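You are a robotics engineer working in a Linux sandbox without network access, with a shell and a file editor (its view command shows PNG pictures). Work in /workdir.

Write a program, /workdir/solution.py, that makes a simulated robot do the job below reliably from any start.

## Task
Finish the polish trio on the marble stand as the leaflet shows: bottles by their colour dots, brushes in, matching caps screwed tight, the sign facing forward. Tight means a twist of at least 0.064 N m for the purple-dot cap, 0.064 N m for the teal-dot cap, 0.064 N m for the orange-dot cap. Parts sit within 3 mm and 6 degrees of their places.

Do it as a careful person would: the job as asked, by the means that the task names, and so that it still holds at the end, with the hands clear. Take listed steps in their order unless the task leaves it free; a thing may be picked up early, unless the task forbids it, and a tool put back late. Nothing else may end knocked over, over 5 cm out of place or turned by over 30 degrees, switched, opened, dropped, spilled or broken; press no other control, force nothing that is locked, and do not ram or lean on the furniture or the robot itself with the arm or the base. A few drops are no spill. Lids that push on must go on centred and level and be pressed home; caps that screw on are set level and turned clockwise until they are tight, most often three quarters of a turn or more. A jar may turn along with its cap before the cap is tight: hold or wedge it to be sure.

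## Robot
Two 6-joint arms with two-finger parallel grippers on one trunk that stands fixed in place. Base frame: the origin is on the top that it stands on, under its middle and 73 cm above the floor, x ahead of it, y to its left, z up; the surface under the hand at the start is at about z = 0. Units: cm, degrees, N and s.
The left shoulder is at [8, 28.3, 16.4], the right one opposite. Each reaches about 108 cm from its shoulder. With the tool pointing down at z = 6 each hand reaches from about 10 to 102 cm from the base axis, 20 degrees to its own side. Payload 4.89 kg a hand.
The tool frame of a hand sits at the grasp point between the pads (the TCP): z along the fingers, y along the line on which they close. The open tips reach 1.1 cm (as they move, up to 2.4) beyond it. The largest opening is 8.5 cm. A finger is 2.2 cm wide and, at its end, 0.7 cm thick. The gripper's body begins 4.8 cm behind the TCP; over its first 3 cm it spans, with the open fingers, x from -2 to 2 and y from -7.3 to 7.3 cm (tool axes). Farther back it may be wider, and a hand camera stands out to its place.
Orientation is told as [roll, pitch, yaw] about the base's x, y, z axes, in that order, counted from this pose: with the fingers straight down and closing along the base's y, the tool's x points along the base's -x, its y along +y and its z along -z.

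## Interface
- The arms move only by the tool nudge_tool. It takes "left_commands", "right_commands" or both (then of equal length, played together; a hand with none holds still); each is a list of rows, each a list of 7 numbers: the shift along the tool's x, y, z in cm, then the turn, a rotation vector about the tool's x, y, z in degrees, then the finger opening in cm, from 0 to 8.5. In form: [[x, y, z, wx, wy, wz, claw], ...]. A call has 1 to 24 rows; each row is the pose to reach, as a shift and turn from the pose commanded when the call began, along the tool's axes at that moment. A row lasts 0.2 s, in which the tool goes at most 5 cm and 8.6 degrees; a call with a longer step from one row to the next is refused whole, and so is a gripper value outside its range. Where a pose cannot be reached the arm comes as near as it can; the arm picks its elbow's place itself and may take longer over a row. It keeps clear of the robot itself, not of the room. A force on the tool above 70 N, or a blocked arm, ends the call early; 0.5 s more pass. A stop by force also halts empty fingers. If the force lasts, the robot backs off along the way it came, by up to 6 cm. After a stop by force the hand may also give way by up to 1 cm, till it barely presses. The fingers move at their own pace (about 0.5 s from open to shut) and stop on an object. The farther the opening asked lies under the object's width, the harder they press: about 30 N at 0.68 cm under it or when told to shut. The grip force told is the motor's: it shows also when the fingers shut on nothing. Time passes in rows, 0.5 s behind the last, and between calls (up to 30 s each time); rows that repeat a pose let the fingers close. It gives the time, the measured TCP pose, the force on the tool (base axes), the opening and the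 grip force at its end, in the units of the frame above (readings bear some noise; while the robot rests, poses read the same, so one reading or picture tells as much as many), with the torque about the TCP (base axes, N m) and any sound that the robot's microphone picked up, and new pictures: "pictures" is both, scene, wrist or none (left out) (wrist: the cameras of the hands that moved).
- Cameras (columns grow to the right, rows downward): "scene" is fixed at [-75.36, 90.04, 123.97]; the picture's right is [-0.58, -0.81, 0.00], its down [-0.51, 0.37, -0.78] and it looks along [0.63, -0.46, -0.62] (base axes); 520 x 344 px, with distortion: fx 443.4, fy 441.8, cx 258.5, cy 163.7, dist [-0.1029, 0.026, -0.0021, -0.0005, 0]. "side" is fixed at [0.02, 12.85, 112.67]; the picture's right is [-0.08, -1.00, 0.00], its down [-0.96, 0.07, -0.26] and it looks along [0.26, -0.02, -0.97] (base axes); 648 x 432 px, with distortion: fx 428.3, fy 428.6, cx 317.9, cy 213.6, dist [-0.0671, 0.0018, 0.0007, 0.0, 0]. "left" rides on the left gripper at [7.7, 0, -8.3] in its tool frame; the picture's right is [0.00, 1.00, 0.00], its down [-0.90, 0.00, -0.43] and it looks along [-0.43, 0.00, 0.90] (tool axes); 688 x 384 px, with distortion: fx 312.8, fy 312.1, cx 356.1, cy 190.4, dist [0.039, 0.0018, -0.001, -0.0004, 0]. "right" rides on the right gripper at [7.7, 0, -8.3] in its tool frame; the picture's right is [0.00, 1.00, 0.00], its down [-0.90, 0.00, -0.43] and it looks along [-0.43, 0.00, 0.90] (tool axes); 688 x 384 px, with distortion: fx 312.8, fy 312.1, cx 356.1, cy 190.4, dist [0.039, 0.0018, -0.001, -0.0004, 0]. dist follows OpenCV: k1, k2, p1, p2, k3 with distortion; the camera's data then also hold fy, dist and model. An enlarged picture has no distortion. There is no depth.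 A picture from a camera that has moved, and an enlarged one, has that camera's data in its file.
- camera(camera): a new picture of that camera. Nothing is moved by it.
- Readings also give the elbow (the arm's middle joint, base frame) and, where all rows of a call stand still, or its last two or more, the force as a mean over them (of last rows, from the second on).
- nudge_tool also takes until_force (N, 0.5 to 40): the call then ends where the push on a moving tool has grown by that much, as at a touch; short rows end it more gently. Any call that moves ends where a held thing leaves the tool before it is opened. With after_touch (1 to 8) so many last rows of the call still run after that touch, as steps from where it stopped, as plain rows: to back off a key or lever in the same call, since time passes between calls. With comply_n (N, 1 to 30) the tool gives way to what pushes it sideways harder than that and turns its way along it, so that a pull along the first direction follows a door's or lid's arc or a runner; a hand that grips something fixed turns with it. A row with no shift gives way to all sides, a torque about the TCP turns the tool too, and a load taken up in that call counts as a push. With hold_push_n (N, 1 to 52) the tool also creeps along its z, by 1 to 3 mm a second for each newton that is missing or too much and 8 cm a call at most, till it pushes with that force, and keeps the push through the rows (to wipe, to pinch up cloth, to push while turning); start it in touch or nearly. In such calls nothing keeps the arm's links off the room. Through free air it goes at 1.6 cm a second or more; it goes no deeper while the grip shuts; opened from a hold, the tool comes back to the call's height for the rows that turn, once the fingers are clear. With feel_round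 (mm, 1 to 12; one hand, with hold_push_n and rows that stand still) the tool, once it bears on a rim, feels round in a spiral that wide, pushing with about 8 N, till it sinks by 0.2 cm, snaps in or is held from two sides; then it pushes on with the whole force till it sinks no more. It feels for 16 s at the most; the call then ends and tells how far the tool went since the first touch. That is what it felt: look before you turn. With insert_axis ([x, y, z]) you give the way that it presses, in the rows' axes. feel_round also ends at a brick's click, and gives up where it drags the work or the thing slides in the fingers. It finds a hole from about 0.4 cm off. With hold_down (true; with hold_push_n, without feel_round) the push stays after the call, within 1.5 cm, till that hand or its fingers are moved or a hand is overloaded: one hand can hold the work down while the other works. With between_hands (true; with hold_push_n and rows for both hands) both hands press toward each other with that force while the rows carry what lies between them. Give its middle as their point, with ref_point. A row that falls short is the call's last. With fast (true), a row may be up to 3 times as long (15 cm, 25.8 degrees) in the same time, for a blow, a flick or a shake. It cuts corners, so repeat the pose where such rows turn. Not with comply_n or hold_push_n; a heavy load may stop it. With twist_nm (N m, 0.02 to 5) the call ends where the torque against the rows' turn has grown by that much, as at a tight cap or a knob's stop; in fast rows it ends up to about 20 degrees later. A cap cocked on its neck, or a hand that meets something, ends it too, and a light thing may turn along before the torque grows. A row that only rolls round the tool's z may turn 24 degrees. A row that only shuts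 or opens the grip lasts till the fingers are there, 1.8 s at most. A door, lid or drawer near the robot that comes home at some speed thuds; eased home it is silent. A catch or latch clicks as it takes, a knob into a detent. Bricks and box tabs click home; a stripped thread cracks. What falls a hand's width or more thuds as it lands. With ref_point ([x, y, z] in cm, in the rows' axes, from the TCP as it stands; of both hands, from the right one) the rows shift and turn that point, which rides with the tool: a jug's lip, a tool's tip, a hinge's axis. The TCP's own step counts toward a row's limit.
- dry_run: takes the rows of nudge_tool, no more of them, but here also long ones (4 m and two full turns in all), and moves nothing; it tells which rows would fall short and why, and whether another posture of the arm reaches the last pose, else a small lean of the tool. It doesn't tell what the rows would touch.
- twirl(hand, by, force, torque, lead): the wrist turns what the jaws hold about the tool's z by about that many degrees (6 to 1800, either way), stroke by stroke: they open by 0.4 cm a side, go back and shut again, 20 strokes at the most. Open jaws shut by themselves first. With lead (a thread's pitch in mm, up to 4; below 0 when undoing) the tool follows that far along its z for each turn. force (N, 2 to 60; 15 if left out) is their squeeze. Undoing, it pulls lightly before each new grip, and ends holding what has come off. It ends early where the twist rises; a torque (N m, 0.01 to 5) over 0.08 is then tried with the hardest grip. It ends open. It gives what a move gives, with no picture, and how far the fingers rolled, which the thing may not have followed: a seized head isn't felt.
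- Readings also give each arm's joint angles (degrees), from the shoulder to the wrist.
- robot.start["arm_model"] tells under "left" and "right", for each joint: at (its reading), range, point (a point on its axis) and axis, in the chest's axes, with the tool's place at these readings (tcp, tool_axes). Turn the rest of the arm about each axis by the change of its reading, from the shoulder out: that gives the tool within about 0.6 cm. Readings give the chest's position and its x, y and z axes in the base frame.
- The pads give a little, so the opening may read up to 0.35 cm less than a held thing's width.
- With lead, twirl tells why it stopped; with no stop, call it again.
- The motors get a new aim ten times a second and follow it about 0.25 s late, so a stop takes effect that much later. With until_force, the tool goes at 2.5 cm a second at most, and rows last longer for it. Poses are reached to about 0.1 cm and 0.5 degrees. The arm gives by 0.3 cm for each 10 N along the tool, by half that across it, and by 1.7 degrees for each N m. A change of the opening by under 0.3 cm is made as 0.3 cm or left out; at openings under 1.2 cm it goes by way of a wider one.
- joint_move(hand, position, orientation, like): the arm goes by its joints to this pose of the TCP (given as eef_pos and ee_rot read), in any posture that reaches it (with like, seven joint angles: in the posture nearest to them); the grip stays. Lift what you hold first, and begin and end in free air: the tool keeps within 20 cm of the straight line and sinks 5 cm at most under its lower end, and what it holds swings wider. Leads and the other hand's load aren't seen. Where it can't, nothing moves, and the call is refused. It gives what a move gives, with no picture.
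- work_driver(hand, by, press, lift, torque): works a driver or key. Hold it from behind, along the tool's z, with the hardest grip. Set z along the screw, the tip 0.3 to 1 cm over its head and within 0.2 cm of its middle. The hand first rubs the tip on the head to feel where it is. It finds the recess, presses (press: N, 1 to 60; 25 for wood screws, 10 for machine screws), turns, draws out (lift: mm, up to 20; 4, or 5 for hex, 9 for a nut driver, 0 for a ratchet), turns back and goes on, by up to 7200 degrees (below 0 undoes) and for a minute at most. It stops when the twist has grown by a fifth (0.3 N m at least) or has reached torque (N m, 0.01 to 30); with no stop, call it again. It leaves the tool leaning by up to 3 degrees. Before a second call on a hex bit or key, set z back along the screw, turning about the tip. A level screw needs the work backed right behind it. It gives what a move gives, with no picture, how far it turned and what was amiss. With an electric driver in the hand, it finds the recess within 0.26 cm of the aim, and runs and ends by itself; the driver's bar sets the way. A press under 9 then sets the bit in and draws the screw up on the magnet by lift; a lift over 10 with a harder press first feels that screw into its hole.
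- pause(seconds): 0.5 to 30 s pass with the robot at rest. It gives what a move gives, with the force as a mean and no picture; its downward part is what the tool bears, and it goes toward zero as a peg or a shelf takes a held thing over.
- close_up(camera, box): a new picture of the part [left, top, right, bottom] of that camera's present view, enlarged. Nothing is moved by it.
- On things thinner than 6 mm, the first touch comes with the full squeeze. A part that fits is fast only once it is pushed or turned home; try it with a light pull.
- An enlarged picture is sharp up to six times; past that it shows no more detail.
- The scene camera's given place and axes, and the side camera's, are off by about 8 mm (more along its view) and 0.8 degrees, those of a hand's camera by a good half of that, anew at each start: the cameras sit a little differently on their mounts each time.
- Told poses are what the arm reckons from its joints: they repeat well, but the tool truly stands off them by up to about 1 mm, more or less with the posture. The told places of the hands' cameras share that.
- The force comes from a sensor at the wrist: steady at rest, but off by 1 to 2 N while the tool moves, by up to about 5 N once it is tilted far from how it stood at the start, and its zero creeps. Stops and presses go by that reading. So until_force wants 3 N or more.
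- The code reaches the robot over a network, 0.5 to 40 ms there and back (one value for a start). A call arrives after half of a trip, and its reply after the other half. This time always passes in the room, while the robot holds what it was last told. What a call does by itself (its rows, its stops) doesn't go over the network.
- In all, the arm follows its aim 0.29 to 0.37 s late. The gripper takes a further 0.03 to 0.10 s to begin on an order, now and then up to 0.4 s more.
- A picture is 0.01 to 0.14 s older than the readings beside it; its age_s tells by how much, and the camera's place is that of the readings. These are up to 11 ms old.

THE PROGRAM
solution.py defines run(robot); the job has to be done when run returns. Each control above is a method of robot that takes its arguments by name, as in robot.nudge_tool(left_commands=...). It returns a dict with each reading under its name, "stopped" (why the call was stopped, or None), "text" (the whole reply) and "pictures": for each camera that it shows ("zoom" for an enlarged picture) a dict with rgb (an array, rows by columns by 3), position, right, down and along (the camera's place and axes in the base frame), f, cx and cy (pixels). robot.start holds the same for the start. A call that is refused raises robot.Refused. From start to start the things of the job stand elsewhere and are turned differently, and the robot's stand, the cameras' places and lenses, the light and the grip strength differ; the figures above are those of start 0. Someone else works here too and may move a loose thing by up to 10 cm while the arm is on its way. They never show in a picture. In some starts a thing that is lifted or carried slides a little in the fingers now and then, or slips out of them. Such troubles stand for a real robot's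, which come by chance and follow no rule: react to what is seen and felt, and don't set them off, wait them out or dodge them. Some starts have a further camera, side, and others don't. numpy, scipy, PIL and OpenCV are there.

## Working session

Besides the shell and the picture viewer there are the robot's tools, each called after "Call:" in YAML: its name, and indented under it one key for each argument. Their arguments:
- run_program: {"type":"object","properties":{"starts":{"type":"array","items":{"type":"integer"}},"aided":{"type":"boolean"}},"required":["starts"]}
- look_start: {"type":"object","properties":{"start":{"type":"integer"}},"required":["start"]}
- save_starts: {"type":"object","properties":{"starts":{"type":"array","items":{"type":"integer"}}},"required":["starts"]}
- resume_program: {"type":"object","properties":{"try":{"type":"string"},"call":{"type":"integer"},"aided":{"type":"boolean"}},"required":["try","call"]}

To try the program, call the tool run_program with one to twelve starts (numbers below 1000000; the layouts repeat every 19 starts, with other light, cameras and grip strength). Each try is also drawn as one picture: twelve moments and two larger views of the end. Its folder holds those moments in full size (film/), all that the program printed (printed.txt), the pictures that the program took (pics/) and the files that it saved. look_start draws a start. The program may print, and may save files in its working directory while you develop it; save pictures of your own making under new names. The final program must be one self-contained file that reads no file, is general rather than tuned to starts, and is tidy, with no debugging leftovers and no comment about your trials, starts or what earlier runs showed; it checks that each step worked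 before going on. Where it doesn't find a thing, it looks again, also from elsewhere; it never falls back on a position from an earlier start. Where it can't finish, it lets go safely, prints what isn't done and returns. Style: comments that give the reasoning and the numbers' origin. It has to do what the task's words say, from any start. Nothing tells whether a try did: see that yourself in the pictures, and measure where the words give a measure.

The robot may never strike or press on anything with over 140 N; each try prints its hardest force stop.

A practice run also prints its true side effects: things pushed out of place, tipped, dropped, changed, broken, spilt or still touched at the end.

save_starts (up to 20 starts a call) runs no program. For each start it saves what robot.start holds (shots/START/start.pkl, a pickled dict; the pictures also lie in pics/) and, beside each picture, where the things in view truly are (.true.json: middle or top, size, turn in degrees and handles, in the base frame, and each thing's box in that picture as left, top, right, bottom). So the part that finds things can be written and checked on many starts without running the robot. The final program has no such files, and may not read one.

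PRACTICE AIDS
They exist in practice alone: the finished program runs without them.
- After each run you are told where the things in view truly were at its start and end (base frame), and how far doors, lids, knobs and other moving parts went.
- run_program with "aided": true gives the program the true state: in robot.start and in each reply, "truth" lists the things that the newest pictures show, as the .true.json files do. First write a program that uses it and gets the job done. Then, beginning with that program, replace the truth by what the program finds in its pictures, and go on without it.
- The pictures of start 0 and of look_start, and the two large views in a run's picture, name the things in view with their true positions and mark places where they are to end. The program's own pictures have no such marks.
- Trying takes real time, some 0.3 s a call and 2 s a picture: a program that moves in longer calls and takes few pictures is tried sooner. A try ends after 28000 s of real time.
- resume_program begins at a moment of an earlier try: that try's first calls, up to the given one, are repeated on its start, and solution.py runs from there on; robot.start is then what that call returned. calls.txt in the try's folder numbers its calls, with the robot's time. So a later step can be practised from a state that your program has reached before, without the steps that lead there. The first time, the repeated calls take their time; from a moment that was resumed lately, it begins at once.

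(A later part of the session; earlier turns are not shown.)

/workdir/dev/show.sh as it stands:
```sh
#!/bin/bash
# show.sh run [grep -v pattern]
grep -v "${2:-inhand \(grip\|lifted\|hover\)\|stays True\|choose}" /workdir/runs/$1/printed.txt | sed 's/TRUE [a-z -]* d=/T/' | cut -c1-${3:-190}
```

Call:
run_program:
  starts: [0,1,9,13]
  aided: true

```text
start 0: the program ran to its end; ended at 1271 s after 598 calls; force stops 0; side effects: none; picture: runs/016_start0/film.png
truly, at the start (base frame, cm): open polish bottle middle [37.3, 9.6, 3.1], turned -32.0 degrees; open polish bottle middle [31.5, 22.3, 3.3], turned 110.0 degrees; open polish bottle middle [15.3, 12.0, 2.7], turned -84.0 degrees; header sign middle [41.1, 18.4, 6.4], turned -85.0 degrees; purple-dot cap middle [28.2, -16.2, 1.0], turned 113.0 degrees; teal-dot cap middle [26.1, -26.3, 2.5], turned -87.0 degrees; orange-dot cap middle [26.4, -39.9, 1.0], turned -130.0 degrees; leaflet middle [58.6, -7.1, 13.3], turned -88.0 degrees; leaflet middle [58.4, 56.5, 13.3], turned -90.0 degrees; marble bottle stand middle [31.0, -5.0, 1.4], turned -90.0 degrees; swatch stick middle [39.9, 34.8, 1.8], turned -89.0 degrees; brush rack middle [32.9, -25.9, 2.9], turned -87.0 degrees; swatch stick middle [36.3, 34.8, 1.8], turned -90.0 degrees; knurled knob middle [38.5, 47.5, 0.7], turned -90.0 degrees; spacer collar middle [41.0, 56.5, 0.5], turned -90.0 degrees; bottle board middle [34.1, 17.9, 1.3], turned -85.0 degrees
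truly, at the end (base frame, cm): open polish bottle middle [30.0, 0.5, 4.1], turned -1.0 degrees; open polish bottle middle [29.9, -5.0, 4.1], turned 90.0 degrees; open polish bottle middle [29.9, -10.6, 4.1], turned -91.0 degrees; header sign middle [33.9, -5.0, 7.2], turned -91.0 degrees; purple-dot cap middle [30.0, 0.5, 7.5], turned -174.0 degrees; teal-dot cap middle [29.9, -5.0, 7.5], turned 78.0 degrees; orange-dot cap middle [29.9, -10.6, 7.5], turned 163.0 degrees
 purple bottle n=3 q=0.97 mid=[29.92  0.5   3.99] tilt=0 yaw=-1.5 0.9s TRUE open polish bottle d=[ 0.08 -0.    0.11] yaw -1.0 tilt 0
[528 1152s] choose 0.3s ('sign', 0, 'seat', 'left')
[534 1163s]    fit sign n=3 q=1.00 mid=[41.12 18.35  6.23] tilt=0 yaw=4.2 0.3s TRUE header sign d=[-0.02  0.05  0.17] yaw -85.0 tilt 0
[534 1163s] MOVE sign -> seat left score=5.06 lean 0/0 open 2.3 grasp [ 0.   -0.   10.93] target [33.86 -5.09  1.37]
[537 1168s]    stays True off=0.05 q=0.93 TRUE header sign d=[-0.02  0.05  0.17] yaw -85.0 tilt 0
[543 1178s]    inhand grip w=0.28 f=25.0 dtool=[ 0.04 -0.05 -0.12] tilt exp 0 TRUE header sign d=[-0.05  0.04  0.12] yaw -86.0 tilt 0
[545 1181s]    inhand lifted w=0.28 f=25.1 dtool=[ 0.08  0.01 -0.06] tilt exp 0 TRUE header sign d=[0.01 0.08 0.06] yaw -86.0 tilt 0
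[547 1184s]    inhand hover w=0.28 f=24.8 dtool=[ 0.1  -0.01 -0.11] tilt exp 0 TRUE header sign d=[-0.01  0.1   0.11] yaw -91.0 tilt 0
[554 1196s]    inhand down w=0.28 f=25.0 dtool=[ 0.05  0.03 -0.14] tilt exp 0 TRUE header sign d=[0.03 0.05 0.14] yaw -90.0 tilt 0
[554 1196s]    lowered short=-0.06 force=[0.0, -0.4, 0.8]
[562 1207s]    fit sign n=3 q=0.98 mid=[33.51 -5.01  6.95] tilt=0 yaw=-0.6 0.3s TRUE header sign d=[0.19 0.01 0.25] yaw -90.0 tilt 2
Trying again: sign: it does not sit in its place
[562 1207s] choose 0.3s ('sign', 0, 'seat', 'right')
[569 1224s]    fit sign n=3 q=0.99 mid=[33.64 -4.98  6.9 ] tilt=0 yaw=-0.5 0.3s TRUE header sign d=[ 0.06 -0.02  0.3 ] yaw -90.0 tilt 2
[569 1224s] MOVE sign -> seat right score=5.15 lean 0/0 open 2.3 grasp [ 0.   -0.   10.93] target [33.91 -5.04  1.4 ]
[572 1229s]    stays True off=0.17 q=1.00 TRUE header sign d=[ 0.06 -0.02  0.3 ] yaw -90.0 tilt 2
[578 1239s]    inhand grip w=0.28 f=24.6 dtool=[-0.05  0.04 -0.25] tilt exp 1 TRUE header sign d=[-0.04  0.05  0.25] yaw -90.0 tilt 1
[580 1242s]    inhand lifted w=0.28 f=24.0 dtool=[-0.08  0.07 -0.21] tilt exp 1 TRUE header sign d=[-0.07  0.08  0.21] yaw -91.0 tilt 1
[582 1243s]    inhand hover w=0.28 f=24.9 dtool=[-0.04  0.01 -0.23] tilt exp 0 TRUE header sign d=[-0.01  0.04  0.23] yaw -91.0 tilt 0
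[589 1256s]    inhand down w=0.28 f=24.0 dtool=[-0.04  0.01 -0.25] tilt exp 0 TRUE header sign d=[-0.01  0.04  0.25] yaw -91.0 tilt 0
[589 1256s]    lowered short=-0.20 force=[-0.5, -0.4, 0.1]
[597 1267s]    fit sign n=3 q=0.99 mid=[33.92 -4.94  7.05] tilt=0 yaw=-1.0 0.3s TRUE header sign d=[-0.02 -0.06  0.15] yaw -91.0 tilt 0
The polish trio is finished.
[598 1271s] END cpu 141

start 1: the program ran to its end; ended at 1180 s after 535 calls; force stops 0; side effects: none; picture: runs/016_start1/film.png
truly, at the start (base frame, cm): open polish bottle middle [28.6, 12.3, 3.3], turned -81.0 degrees; open polish bottle middle [26.9, 23.6, 3.3], turned -175.0 degrees; polish brush middle [38.5, -25.5, 4.4], turned -90.0 degrees; open polish bottle middle [21.7, 10.6, 3.3], turned -155.0 degrees; polish brush middle [38.5, -29.7, 4.4], turned -90.0 degrees; header sign middle [35.5, 16.4, 6.4], turned -89.0 degrees; purple-dot cap middle [35.5, -16.4, 1.3], turned 146.0 degrees; teal-dot cap middle [19.3, -17.0, 1.0], turned -96.0 degrees; orange-dot cap middle [26.6, -38.3, 1.0], turned 78.0 degrees; leaflet middle [56.6, -0.8, 13.3], turned -86.0 degrees; leaflet middle [58.4, 56.5, 13.3], turned -90.0 degrees; marble bottle stand middle [31.0, -5.0, 1.4], turned -90.0 degrees; brush rack middle [33.5, -25.5, 2.9], turned -90.0 degrees; swatch stick middle [39.9, 34.8, 1.8], turned -89.0 degrees; swatch stick middle [36.3, 34.8, 1.8], turned -90.0 degrees; bottle board middle [28.5, 16.3, 1.3], turned -89.0 degrees
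truly, at the end (base frame, cm): open polish bottle middle [30.1, 0.6, 4.1], turned -90.0 degrees; open polish bottle middle [30.0, -5.0, 4.1], turned -179.0 degrees; polish brush middle [30.1, -10.5, 5.3], turned -102.0 degrees; open polish bottle middle [30.1, -10.5, 4.1], turned 180.0 degrees; polish brush middle [30.1, -5.1, 5.3], turned -52.0 degrees; header sign middle [33.9, -4.9, 7.2], turned -90.0 degrees; purple-dot cap middle [30.1, 0.6, 7.5], turned 164.0 degrees; teal-dot cap middle [30.0, -5.0, 7.5], turned -118.0 degrees; orange-dot cap middle [30.1, -10.5, 7.5], turned 3.0 degrees
0.09 -0.03  0.02] tilt exp 0 TRUE purple-dot cap d=[-0.09 -0.03 -0.02] yaw -17.0 tilt 0
[421 928s]    lowered short=0.04 force=[0.2, 0.0, 0.8]
   [422] twirl: fingers rolled: 494.0 | strokes: 5 | stopped: the twist at the wrist rose to the torque asked for
[430 979s]    fit purple cap n=3 q=0.81 mid=[30.02  0.63  7.55] tilt=0 yaw=0.0 0.9s TRUE purple-dot cap d=[-0.02 -0.03 -0.05] yaw 156.0 tilt 0
[436 990s]    fit teal bottle n=3 q=0.96 mid=[30.06 -4.95  4.01] tilt=0 yaw=82.3 1.0s TRUE open polish bottle d=[-0.06 -0.05  0.09] yaw 173.0 tilt 0
[454 1033s]    fit teal bottle n=3 q=0.95 mid=[30.06 -4.92  4.08] tilt=0 yaw=89.2 1.0s TRUE open polish bottle d=[-0.06 -0.08  0.02] yaw -179.0 tilt 0
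[461 1044s]    fit orange bottle n=3 q=0.98 mid=[ 30.03 -10.55   4.  ] tilt=0 yaw=83.1 0.9s TRUE open polish bottle d=[-0.03 -0.05  0.1 ] yaw 173.0 tilt 0
[479 1083s]    fit orange bottle n=3 q=0.99 mid=[ 30.07 -10.48   4.02] tilt=0 yaw=87.7 0.9s TRUE open polish bottle d=[ 0.03 -0.02  0.08] yaw 180.0 tilt 0
[485 1093s]    fit purple bottle n=3 q=0.99 mid=[30.06  0.67  4.03] tilt=0 yaw=172.4 1.0s TRUE open polish bottle d=[-0.06 -0.07  0.07] yaw -98.0 tilt 0
[500 1123s]    fit purple bottle n=3 q=0.99 mid=[30.1   0.68  4.03] tilt=0 yaw=179.0 0.9s TRUE open polish bottle d=[-0.1  -0.08  0.07] yaw -90.0 tilt 0
[500 1123s] choose 0.3s ('sign', 0, 'seat', 'left')
[506 1132s]    fit sign n=3 q=0.99 mid=[35.59 16.45  6.3 ] tilt=0 yaw=1.4 0.3s TRUE header sign d=[-0.09 -0.05  0.1 ] yaw -89.0 tilt 0
[506 1132s] MOVE sign -> seat left score=5.07 lean 0/0 open 2.3 grasp [ 0.   -0.   10.93] target [33.99 -4.9   1.46]
[509 1136s]    stays True off=0.12 q=0.98 TRUE header sign d=[-0.09 -0.05  0.1 ] yaw -89.0 tilt 0
[515 1146s]    inhand grip w=0.3 f=38.3 dtool=[-0.08 -0.01 -0.11] tilt exp 0 TRUE header sign d=[-0.01 -0.08  0.11] yaw -89.0 tilt 0
[517 1150s]    inhand lifted w=0.3 f=38.0 dtool=[-0.03  0.05 -0.06] tilt exp 0 TRUE header sign d=[ 0.05 -0.03  0.06] yaw -89.0 tilt 0
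[519 1152s]    inhand hover w=0.3 f=38.6 dtool=[-0.09  0.01 -0.12] tilt exp 0 TRUE header sign d=[ 0.01 -0.09  0.12] yaw -90.0 tilt 0
[526 1164s]    inhand down w=0.3 f=38.7 dtool=[-0.    0.02 -0.11] tilt exp 0 TRUE header sign d=[ 0.02 -0.    0.11] yaw -90.0 tilt 0
[526 1164s]    lowered short=-0.12 force=[-0.9, -0.5, 1.6]
[534 1175s]    fit sign n=3 q=1.00 mid=[34.02 -4.87  7.1 ] tilt=0 yaw=0.2 0.3s TRUE header sign d=[-0.12 -0.03  0.1 ] yaw -90.0 tilt 0
The polish trio is finished.
[535 1180s] END cpu 127

start 9: the program ran to its end; ended at 928 s after 532 calls; force stops 0; side effects: none; picture: runs/016_start9/film.png
truly, at the start (base frame, cm): open polish bottle middle [28.9, 16.3, 3.3], turned -31.0 degrees; open polish bottle middle [31.5, 27.4, 1.5], turned -148.0 degrees; open polish bottle middle [13.3, 1.3, 2.7], turned -68.0 degrees; header sign middle [36.7, 15.3, 6.4], turned -100.0 degrees; purple-dot cap middle [28.1, -17.3, 1.4], turned 67.0 degrees; teal-dot cap middle [14.7, -32.3, 1.0], turned 55.0 degrees; orange-dot cap middle [27.3, -37.2, 1.0], turned -135.0 degrees; leaflet middle [54.9, -6.2, 13.3], turned -91.0 degrees; leaflet middle [53.4, 56.5, 13.3], turned -90.0 degrees; marble bottle stand middle [26.0, -5.0, 1.4], turned -90.0 degrees; brush rack middle [28.5, -25.5, 2.9], turned -90.0 degrees; swatch stick middle [34.9, 34.8, 1.8], turned -89.0 degrees
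truly, at the end (base frame, cm): open polish bottle middle [25.0, 0.5, 4.1], turned -90.0 degrees; open polish bottle middle [14.1, -4.1, 1.5], turned 150.0 degrees; open polish bottle middle [25.0, -10.6, 4.1], turned 2.0 degrees; header sign middle [36.7, 15.3, 6.4], turned -100.0 degrees; purple-dot cap middle [28.1, -17.3, 1.4], turned 67.0 degrees; teal-dot cap middle [14.7, -32.3, 1.0], turned 55.0 degrees; orange-dot cap middle [27.3, -37.2, 1.0], turned -135.0 degrees; marble bottle stand middle [26.0, -5.0, 1.4], turned -90.0 degrees; brush rack middle [28.5, -25.5, 2.9], turned -90.0 degrees; bottle board middle [29.8, 16.5, 1.3], turned -100.0 degrees; swatch stick middle [17.1, 34.8, 1.8], turned -92.0 degrees; swatch stick middle [20.7, 34.7, 1.8], turned -90.0 degrees; leaflet middle [54.9, -6.2, 13.3], turned -91.0 degrees; swatch stick middle [24.3, 34.7, 1.8], turned -89.0 degrees; swatch stick middle [27.6, 34.7, 1.8], turned -91.0 degrees; stick rest middle [26.0, 34.9, 0.8], turned -90.0 degrees
03] tilt exp 90 TRUE open polish bottle d=[ 0.1  -0.    0.03] yaw 111.0 tilt 91
[470 829s]    lowered short=0.03 force=[-0.4, 1.0, 0.9]
[478 840s]    fit teal bottle n=3 q=0.95 mid=[13.99 -4.    1.45] tilt=90 yaw=-56.7 0.8s TRUE open polish bottle d=[ 0.01 -0.    0.05] yaw 150.0 tilt 90
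[478 840s] choose 4.0s ('teal bottle', 0, 'lay down', 'right')
[478 840s] MOVE teal bottle -> lay down right score=4.75 lean 0/0 open 4.9 grasp [-1.63  0.    2.1 ] target [11.71 -2.67  1.45]
[481 849s]    stays True off=0.02 q=0.96 TRUE open polish bottle d=[ 0.01 -0.    0.05] yaw 150.0 tilt 90
[487 858s]    inhand grip w=2.92 f=21.4 dtool=[ 0.02  0.04 -0.04] tilt exp 90 TRUE open polish bottle d=[ 0.   -0.05  0.04] yaw -128.0 tilt 90
[489 861s]    inhand lifted w=2.92 f=22.4 dtool=[-0.01  0.   -0.04] tilt exp 90 TRUE open polish bottle d=[-0.01  0.    0.04] yaw -22.0 tilt 90
[491 863s]    inhand hover w=2.92 f=22.1 dtool=[-0.02  0.01  0.04] tilt exp 90 TRUE open polish bottle d=[-0.02  0.   -0.04] yaw 27.0 tilt 90
[497 873s]    inhand down w=2.92 f=22.7 dtool=[-0.01  0.01 -0.06] tilt exp 90 TRUE open polish bottle d=[-0.02 -0.    0.06] yaw 76.0 tilt 90
[497 873s]    lowered short=-0.01 force=[-1.0, 0.6, 0.9]
[505 884s]    fit teal bottle n=3 q=0.94 mid=[13.98 -3.96  1.45] tilt=90 yaw=-68.2 0.8s TRUE open polish bottle d=[ 0.02 -0.04  0.05] yaw 150.0 tilt 90
[505 884s] choose 4.1s ('teal bottle', 0, 'lay down', 'right')
[505 884s] MOVE teal bottle -> lay down right score=4.62 lean 0/0 open 4.9 grasp [-1.63  0.    2.1 ] target [11.71 -2.67  1.45]
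[508 893s]    stays True off=0.03 q=0.96 TRUE open polish bottle d=[ 0.02 -0.04  0.05] yaw 150.0 tilt 90
[514 902s]    inhand grip w=2.95 f=22.2 dtool=[ 0.1  -0.04  0.04] tilt exp 90 TRUE open polish bottle d=[ 0.1  -0.02 -0.04] yaw 61.0 tilt 90
[516 906s]    inhand lifted w=2.95 f=21.9 dtool=[0.07 0.   0.07] tilt exp 90 TRUE open polish bottle d=[ 0.06 -0.04 -0.07] yaw -97.0 tilt 90
[518 907s]    inhand hover w=2.95 f=22.2 dtool=[ 0.06 -0.01  0.03] tilt exp 90 TRUE open polish bottle d=[ 0.06 -0.02 -0.03] yaw -100.0 tilt 90
[524 917s]    inhand down w=2.95 f=22.4 dtool=[ 0.12 -0.01  0.05] tilt exp 90 TRUE open polish bottle d=[ 0.11 -0.06 -0.05] yaw 143.0 tilt 90
[524 917s]    lowered short=0.10 force=[-0.6, 0.8, 0.5]
[532 928s]    fit teal bottle n=3 q=0.94 mid=[14.03 -4.04  1.44] tilt=90 yaw=-57.8 0.8s TRUE open polish bottle d=[ 0.07 -0.06  0.06] yaw 150.0 tilt 90
Not done: not every bottle could be put in
[532 928s] END cpu 97

start 13: the program ran to its end; ended at 1729 s after 810 calls; force stops 0; side effects: none; picture: runs/016_start13/film.png
truly, at the start (base frame, cm): open polish bottle middle [27.1, 9.5, 3.3], turned 105.0 degrees; polish brush middle [37.6, -20.4, 4.4], turned -91.0 degrees; open polish bottle middle [29.8, 26.9, 1.5], turned -26.0 degrees; polish brush middle [37.5, -24.6, 4.4], turned -91.0 degrees; open polish bottle middle [16.7, 14.4, 1.5], turned 53.0 degrees; polish brush middle [37.5, -28.8, 4.4], turned -91.0 degrees; header sign middle [37.0, 15.7, 6.4], turned -95.0 degrees; purple-dot cap middle [34.5, -20.6, 1.6], turned 169.0 degrees; teal-dot cap middle [15.1, -25.9, 1.0], turned 52.0 degrees; orange-dot cap middle [30.2, -26.3, 1.6], turned -46.0 degrees; leaflet middle [56.4, -16.3, 13.3], turned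 -86.0 degrees; leaflet middle [58.4, 56.5, 13.3], turned -90.0 degrees; brush rack middle [32.5, -24.5, 2.9], turned -91.0 degrees; swatch stick middle [39.9, 34.8, 1.8], turned -89.0 degrees; marble bottle stand middle [31.0, -5.0, 1.4], turned -90.0 degrees; knurled knob middle [38.5, 47.5, 0.7], turned -90.0 degrees
truly, at the end (base frame, cm): open polish bottle middle [30.0, 0.6, 4.1], turned 83.0 degrees; polish brush middle [30.0, 0.6, 5.3], turned -54.0 degrees; open polish bottle middle [30.0, -5.0, 4.1], turned -8.0 degrees; polish brush middle [30.0, -10.6, 5.3], turned -104.0 degrees; open polish bottle middle [30.1, -10.6, 4.1], turned 89.0 degrees; polish brush middle [30.0, -5.1, 5.3], turned -56.0 degrees; header sign middle [37.0, 15.7, 6.4], turned -95.0 degrees; purple-dot cap middle [30.0, 0.6, 7.5], turned -118.0 degrees; teal-dot cap middle [30.0, -5.0, 7.5], turned 85.0 degrees; orange-dot cap middle [15.2, -42.2, 1.0], turned 28.0 degrees; marble bottle stand middle [31.0, -5.0, 1.4], turned -90.0 degrees; brush rack middle [36.5, -19.6, 4.6], turned -84.0 degrees; leaflet middle [56.5, -16.3, 13.3], turned -86.0 degrees
 -0.05 -0.  ] yaw -89.0 tilt 1
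[717 1508s]    inhand down w=1.96 f=25.1 dtool=[ 0.11 -0.02 -0.06] tilt exp 0 TRUE teal-dot cap d=[-0.11 -0.02  0.07] yaw -89.0 tilt 0
[717 1508s]    lowered short=0.10 force=[0.8, -0.4, 1.0]
   [718] twirl: head pan, tilt: [-7.5, 63.5] | fingers rolled: 506.0 | strokes: 5 | stopped: the twist at the wrist rose to the torque asked for
[726 1560s]    fit teal cap n=3 q=0.81 mid=[29.97 -5.07  7.5 ] tilt=0 yaw=0.0 0.8s TRUE teal-dot cap d=[0.03 0.07 0.  ] yaw 85.0 tilt 1
[726 1560s] choose 2.8s ('orange cap', -1, 'stand up', 'left')
[726 1560s] MOVE orange cap -> stand up left score=2.58 lean 30/60 open 3.2 grasp [-1.95  0.    2.74] target [ 18. -10.   0.]
[730 1572s]    stays False off=0.18 q=0.20 TRUE orange-dot cap d=[-15.04 -15.87  -0.53] yaw 28.0 tilt 90
Trying again: orange cap: it is no longer where it was
[730 1572s] choose 2.6s ('orange cap', -1, 'stand up', 'right')
[738 1598s]    fit orange cap n=3 q=0.08 mid=[ 27.39 -24.54  -1.  ] tilt=126 yaw=-132.4 0.4s TRUE teal-dot cap d=[ 2.61 19.54  8.5 ] yaw 85.0 tilt 1
Trying again: orange cap: it is no longer where it was
[738 1598s] choose 0.0s None
[755 1625s] survey 8
[761 1637s]    fit orange cap n=3 q=0.49 mid=[24.67 31.06  1.11] tilt=83 yaw=-11.7 0.6s TRUE purple-dot cap d=[  5.33 -30.46   6.39] yaw -118.0 tilt 0
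[763 1640s]    fit teal cap n=4 q=0.47 mid=[24.61 31.26  0.92] tilt=92 yaw=-5.8 0.6s TRUE purple-dot cap d=[  5.39 -30.66   6.58] yaw -118.0 tilt 0
[766 1648s]    fit teal cap n=5 q=0.47 mid=[24.65 31.17  1.03] tilt=90 yaw=175.9 0.6s TRUE purple-dot cap d=[  5.35 -30.57   6.47] yaw -118.0 tilt 0
[772 1659s]    fit cap n=3 q=0.92 mid=[ 15.17 -42.36   0.78] tilt=92 yaw=-60.2 0.5s TRUE orange-dot cap d=[0.03 0.16 0.22] yaw 28.0 tilt 90
[774 1661s]    fit cap n=4 q=0.97 mid=[ 15.23 -42.32   0.85] tilt=89 yaw=-60.9 0.5s TRUE orange-dot cap d=[-0.03  0.12  0.15] yaw 28.0 tilt 90
[776 1664s]    fit cap n=5 q=0.97 mid=[ 15.29 -42.21   1.  ] tilt=93 yaw=116.6 0.5s TRUE orange-dot cap d=[-0.09  0.01  0.  ] yaw 28.0 tilt 90
[776 1664s] searched cap ['purple cap', 'teal cap', 'cap']
Trying again: no cap could be reached
[776 1664s] choose 3.2s None
[793 1697s] survey 8
[793 1697s] searched cap ['purple cap', 'teal cap', 'cap']
Trying again: no cap could be reached
[793 1697s] choose 3.2s None
[810 1729s] survey 8
[810 1729s] searched cap ['purple cap', 'teal cap', 'cap']
Trying again: no cap could be reached
Not done: not every cap could be put in
[810 1729s] END cpu 216
```

```bash
cd /workdir; dev/show.sh 016_start13 "inhand \(grip\|hover\)\|stays True\|choose" 200 | awk -F'[][ ]' '$2>=300 && $2<=720 || /^Try/ || /^   \[/' | head -120
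```

```text
Trying again: orange bottle: it came to rest 1.4 cm too high
Trying again: orange bottle: it came to rest 0.5 cm too high
[303 590s]    fit orange bottle n=3 q=0.98 mid=[ 18.05 -10.08   1.56] tilt=90 yaw=42.6 0.8s T[-0.05 -0.02 -0.06] yaw 60.0 tilt 90
[303 590s] MOVE orange bottle -> lay down right score=4.52 lean 7/8 open 4.9 grasp [-1.47  0.    1.91] target [ 20.29 -11.32   1.45]
[314 611s]    inhand lifted w=2.92 f=33.6 dtool=[-0.01 -0.    0.05] tilt exp 90 T[ 0.   -0.   -0.05] yaw 61.0 tilt 90
[322 623s]    inhand down w=2.92 f=33.5 dtool=[ 0.01 -0.    0.03] tilt exp 90 T[-0.01  0.   -0.03] yaw 60.0 tilt 90
[322 623s]    lowered short=0.08 force=[-0.2, 0.5, 0.8]
[330 635s]    fit orange bottle n=3 q=0.98 mid=[ 18.05 -10.06   1.6 ] tilt=90 yaw=122.8 0.8s T[-0.05  0.06 -0.1 ] yaw 60.0 tilt 90
[330 635s] MOVE orange bottle -> lay down right score=4.46 lean 8/8 open 4.9 grasp [-1.47  0.    1.91] target [ 20.29 -11.32   1.45]
[341 659s]    inhand lifted w=2.95 f=34.0 dtool=[ 0.02 -0.01 -0.  ] tilt exp 90 T[-0.02  0.    0.  ] yaw 60.0 tilt 90
[349 671s]    inhand down w=2.92 f=33.8 dtool=[ 0.06 -0.12  0.05] tilt exp 90 T[-0.12 -0.07 -0.04] yaw 60.0 tilt 90
[349 671s]    lowered short=0.09 force=[-0.1, 0.2, 0.7]
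[357 683s]    fit orange bottle n=3 q=0.98 mid=[ 18.   -10.1    1.62] tilt=90 yaw=-128.9 0.8s T[-0.    0.   -0.12] yaw 60.0 tilt 90
[357 683s] MOVE orange bottle -> lay down right score=4.44 lean 8/8 open 4.9 grasp [-1.47  0.    1.91] target [ 20.29 -11.32   1.45]
[368 707s]    inhand lifted w=2.84 f=28.5 dtool=[-0.84 -0.03  1.71] tilt exp 90 T[ 0.49 -0.36 -1.8 ] yaw 58.0 tilt 73
[372 713s]    inhand down w=2.84 f=29.1 dtool=[-0.9  -0.1   1.71] tilt exp 90 T[ 0.53 -0.42 -1.81] yaw 58.0 tilt 74
[372 713s]    lowered short=2.46 force=[0.1, 0.3, 0.8]
[375 722s]    lowered short=2.23 force=[-0.6, 0.7, 0.0]
Trying again: orange bottle: it came to rest 2.5 cm too high
[385 753s]    fit orange bottle n=3 q=0.95 mid=[ 18.44 -10.49   1.39] tilt=90 yaw=-98.0 0.9s T[-0.04 -0.01  0.11] yaw 59.0 tilt 90
[385 753s] MOVE orange bottle -> lay down left score=5.20 lean 1/0 open 4.9 grasp [-1.63  0.    2.1 ] target [ 20.29 -11.32   1.45]
[396 773s]    inhand lifted w=2.95 f=33.3 dtool=[ 0.07 -0.08 -0.09] tilt exp 91 T[-0.1  -0.03  0.09] yaw 59.0 tilt 90
[404 786s]    inhand down w=2.92 f=33.5 dtool=[-0.01 -0.   -0.06] tilt exp 90 T[ 0.01 -0.01  0.06] yaw 60.0 tilt 89
[404 786s]    lowered short=-0.01 force=[0.3, -0.7, 0.5]
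[412 797s]    fit orange bottle n=3 q=0.95 mid=[ 18.03 -10.03   1.36] tilt=89 yaw=-142.0 0.8s T[-0.03  0.03  0.14] yaw 60.0 tilt 90
[412 797s] MOVE orange bottle -> lay down left score=4.72 lean 8/8 open 4.9 grasp [-1.62  0.    1.89] target [ 20.29 -11.32   1.45]
[423 822s]    inhand lifted w=2.95 f=34.3 dtool=[ 0.07 -0.02 -0.05] tilt exp 89 T[-0.06  0.01  0.06] yaw 60.0 tilt 89
[431 834s]    inhand down w=2.95 f=33.9 dtool=[ 0.07 -0.04 -0.08] tilt exp 90 T[-0.08 -0.01  0.09] yaw 60.0 tilt 90
[431 834s]    lowered short=-0.04 force=[-0.1, -0.3, 0.1]
[439 846s]    fit orange bottle n=3 q=0.97 mid=[ 17.91 -10.14   1.41] tilt=91 yaw=-22.4 0.8s T[-0.01  0.04  0.09] yaw 60.0 tilt 90
[439 846s] MOVE orange bottle -> lay down left score=4.59 lean 22/23 open 4.9 grasp [-1.65  0.    1.42] target [19.32 -7.71  1.45]
[450 867s]    inhand lifted w=2.95 f=38.0 dtool=[-0.08  0.11 -0.06] tilt exp 91 T[-0.1  -0.07  0.09] yaw 62.0 tilt 90
[458 883s]    inhand down w=2.95 f=38.0 dtool=[-0.11  0.01 -0.04] tilt exp 90 T[-0.04 -0.08  0.08] yaw 150.0 tilt 90
[458 883s]    lowered short=-0.03 force=[0.8, -0.4, 0.2]
[466 896s]    fit orange bottle n=3 q=0.98 mid=[ 18.04 -10.11   1.43] tilt=89 yaw=-44.2 0.7s T[-0.04  0.01  0.07] yaw 150.0 tilt 90
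[466 896s] MOVE orange bottle -> stand up left score=3.72 lean 37/52 open 4.9 grasp [-1.65  0.    3.12] target [ 20. -18.   0.]
[477 920s]    inhand lifted w=3.01 f=38.0 dtool=[-0.09  0.03 -0.11] tilt exp 89 T[-0.03  0.02  0.14] yaw 150.0 tilt 90
[485 936s]    inhand down w=3.01 f=37.6 dtool=[-0.05  0.02 -0.09] tilt exp 0 T[0.07 0.07 0.02] yaw 118.0 tilt 0
[485 936s]    lowered short=0.02 force=[0.2, 0.2, 0.5]
[493 951s]    fit orange bottle n=3 q=0.95 mid=[ 20.16 -18.07   2.56] tilt=0 yaw=-150.7 0.9s T[-0.06  0.07  0.14] yaw 118.0 tilt 0
[493 951s] MOVE orange bottle -> seat left score=4.54 lean 0/0 open 4.9 grasp [-0.   -0.2   4.33] target [ 30.09 -10.63   1.3 ]
[501 972s]    inhand lifted w=2.95 f=33.9 dtool=[ 0.08 -0.04 -0.11] tilt exp 0 T[-0.07  0.05  0.11] yaw 118.0 tilt 0
[507 985s]    inhand down w=2.95 f=33.6 dtool=[ 0.04  0.01 -0.15] tilt exp 0 T[0.01 0.04 0.15] yaw 89.0 tilt 0
[507 985s]    lowered short=-0.01 force=[0.1, -0.4, 0.2]
[515 999s]    fit orange bottle n=3 q=1.00 mid=[ 30.1  -10.64   3.99] tilt=0 yaw=0.1 0.9s T[-0.    0.04  0.11] yaw 89.0 tilt 0
[522 1028s]    fit brush n=3 q=0.82 mid=[ 37.55 -28.9    4.42] tilt=0 yaw=0.0 0.5s T[-0.05  0.1  -0.02] yaw -91.0 tilt 0
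[522 1028s] MOVE brush -> seat right score=4.79 lean 0/0 open 2.9 grasp [0.   0.   7.27] target [30.04 -4.97  2.59]
[530 1053s]    inhand lifted w=0.88 f=34.9 dtool=[0.1  0.   0.08] tilt exp 0 T[-0.02  0.1  -0.08] yaw -91.0 tilt 0
[540 1074s]    inhand down w=0.88 f=34.8 dtool=[0.06 0.01 0.04] tilt exp 0 T[-0.04  0.04 -0.04] yaw -46.0 tilt 0
[540 1074s]    lowered short=-0.20 force=[0.5, 0.1, 0.2]
[548 1086s]    fit brush n=3 q=0.85 mid=[30.01 -4.96  5.36] tilt=0 yaw=0.0 0.4s T[-0.01 -0.04 -0.06] yaw -46.0 tilt 0
[554 1105s]    fit brush n=3 q=0.82 mid=[ 37.64 -24.66   4.48] tilt=0 yaw=0.0 0.5s T[-0.14  0.06 -0.08] yaw -91.0 tilt 0
[554 1105s] MOVE brush -> seat right score=4.82 lean 0/0 open 2.9 grasp [0.   0.   7.27] target [ 30.11 -10.61   2.59]
[563 1130s]    inhand lifted w=0.88 f=34.9 dtool=[0.08 0.02 0.09] tilt exp 0 T[-0.08  0.02 -0.09] yaw -91.0 tilt 0
[573 1150s]    inhand down w=0.88 f=34.6 dtool=[ 0.13 -0.04  0.12] tilt exp 0 T[-0.13 -0.04 -0.12] yaw -91.0 tilt 0
[573 1150s]    lowered short=-0.12 force=[0.5, 0.5, 0.5]
[581 1162s]    fit brush n=3 q=0.85 mid=[ 30.07 -10.61   5.34] tilt=0 yaw=0.0 0.5s T[-0.07  0.01 -0.04] yaw -91.0 tilt 0
[587 1182s]    fit brush n=3 q=0.84 mid=[ 37.71 -20.46   4.45] tilt=0 yaw=0.0 0.5s T[-0.11  0.06 -0.05] yaw -91.0 tilt 0
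[587 1182s] MOVE brush -> seat right score=4.81 lean 0/0 open 2.9 grasp [0.   0.   7.27] target [30.15  0.61  2.59]
[598 1210s]    inhand lifted w=0.88 f=34.8 dtool=[ 0.06 -0.03 -0.06] tilt exp 0 T[-0.05  0.05  0.06] yaw -91.0 tilt 0
[607 1229s]    inhand down w=0.88 f=34.6 dtool=[ 0.03 -0.05 -0.  ] tilt exp 0 T[-0.05 -0.03  0.  ] yaw -46.0 tilt 0
[607 1229s]    lowered short=-0.24 force=[0.0, -0.2, 1.3]
[615 1244s]    fit brush n=3 q=0.87 mid=[30.13  0.57  5.3 ] tilt=0 yaw=0.0 0.4s T[-0.03  0.03 -0.  ] yaw -46.0 tilt 0
[615 1244s] MOVE purple cap -> stand up right score=3.45 lean 30/60 open 4.0 grasp [-1.88  0.    3.17] target [18.  0.  0.]
[623 1274s]    inhand lifted w=1.96 f=34.0 dtool=[ 0.11 -0.09  0.08] tilt exp 89 T[-0.08 -0.08 -0.13] yaw -100.0 tilt 90
[631 1290s]    inhand down w=1.96 f=32.9 dtool=[0.03 0.06 0.07] tilt exp 0 T[-0.06 -0.08 -0.01] yaw 83.0 tilt 1
[631 1290s]    lowered short=0.08 force=[1.6, -0.8, -0.2]
[639 1306s]    fit purple cap n=3 q=0.83 mid=[17.94 -0.14  1.92] tilt=0 yaw=0.0 0.8s T[-0.04  0.04 -0.02] yaw 83.0 tilt 0
[639 1306s] MOVE purple cap -> seat right score=4.04 lean 0/0 open 4.0 grasp [0.   0.   4.89] target [30.15  0.61  6.19]
[650 1326s]    inhand lifted w=1.96 f=29.6 dtool=[-0.07 -0.1   0.06] tilt exp 0 T[ 0.1  -0.08 -0.06] yaw 83.0 tilt 0
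   [659] nudge_tool stopped: stopped in row 3 (right hand): it sank and bears again, or is held from two sides; the commanded pose is now the measured one
   [659] nudge_tool: the right tool went since the first touch: [-0.27, -0.18, -0.65] | head pan, tilt: [-7.5, 63.5] | stopped in row 3 (right hand): it sank and bears again, or is held from two sides
[660 1348s]    inhand down w=1.96 f=29.2 dtool=[ 0.01 -0.06  0.09] tilt exp 0 T[-0.01 -0.06 -0.09] yaw 68.0 tilt 1
[660 1348s]    lowered short=-0.03 force=[0.5, 0.5, 1.6]
   [661] twirl: head pan, tilt: [-7.5, 63.5] | fingers rolled: 552.0 | strokes: 6 | stopped: the twist at the wrist rose to the torque asked for
[669 1408s]    fit purple cap n=3 q=0.85 mid=[30.1   0.59  7.7 ] tilt=0 yaw=0.0 0.8s T[-0.1   0.01 -0.2 ] yaw -119.0 tilt 1
[669 1408s] MOVE teal cap -> stand up left score=3.34 lean 38/52 open 4.0 grasp [-2.05  0.    3.67] target [18. -4.  0.]
[682 1442s]    inhand lifted w=1.96 f=33.8 dtool=[-0.1   0.03 -0.05] tilt exp 90 T[-0.01 -0.06  0.11] yaw -43.0 tilt 90
[690 1458s]    inhand down w=1.96 f=33.3 dtool=[-0.04 -0.04 -0.13] tilt exp 0 T[-0.04 -0.13  0.05] yaw -90.0 tilt 1
[690 1458s]    lowered short=0.03 force=[0.1, 1.3, 1.2]
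[698 1474s]    fit teal cap n=3 q=0.86 mid=[17.95 -4.13  1.83] tilt=0 yaw=0.0 0.8s T[-0.05  0.03  0.07] yaw -90.0 tilt 0
[698 1474s] MOVE teal cap -> seat left score=4.01 lean 0/0 open 4.0 grasp [0.   0.   4.89] target [29.99 -5.    5.9 ]
[708 1493s]    inhand lifted w=1.96 f=25.2 dtool=[ 0.05 -0.06 -0.03] tilt exp 0 T[-0.05 -0.06  0.03] yaw -90.0 tilt 0
[717 1508s]    inhand down w=1.96 f=25.1 dtool=[ 0.11 -0.02 -0.06] tilt exp 0 T[-0.11 -0.02  0.07] yaw -89.0 tilt 0
[717 1508s]    lowered short=0.10 force=[0.8, -0.4, 1.0]
   [718] twirl: head pan, tilt: [-7.5, 63.5] | fingers rolled: 506.0 | strokes: 5 | stopped: the twist at the wrist rose to the torque asked for
Trying again: orange cap: it is no longer where it was
Trying again: orange cap: it is no longer where it was
Trying again: no cap could be reached
Trying again: no cap could be reached
Trying again: no cap could be reached
```

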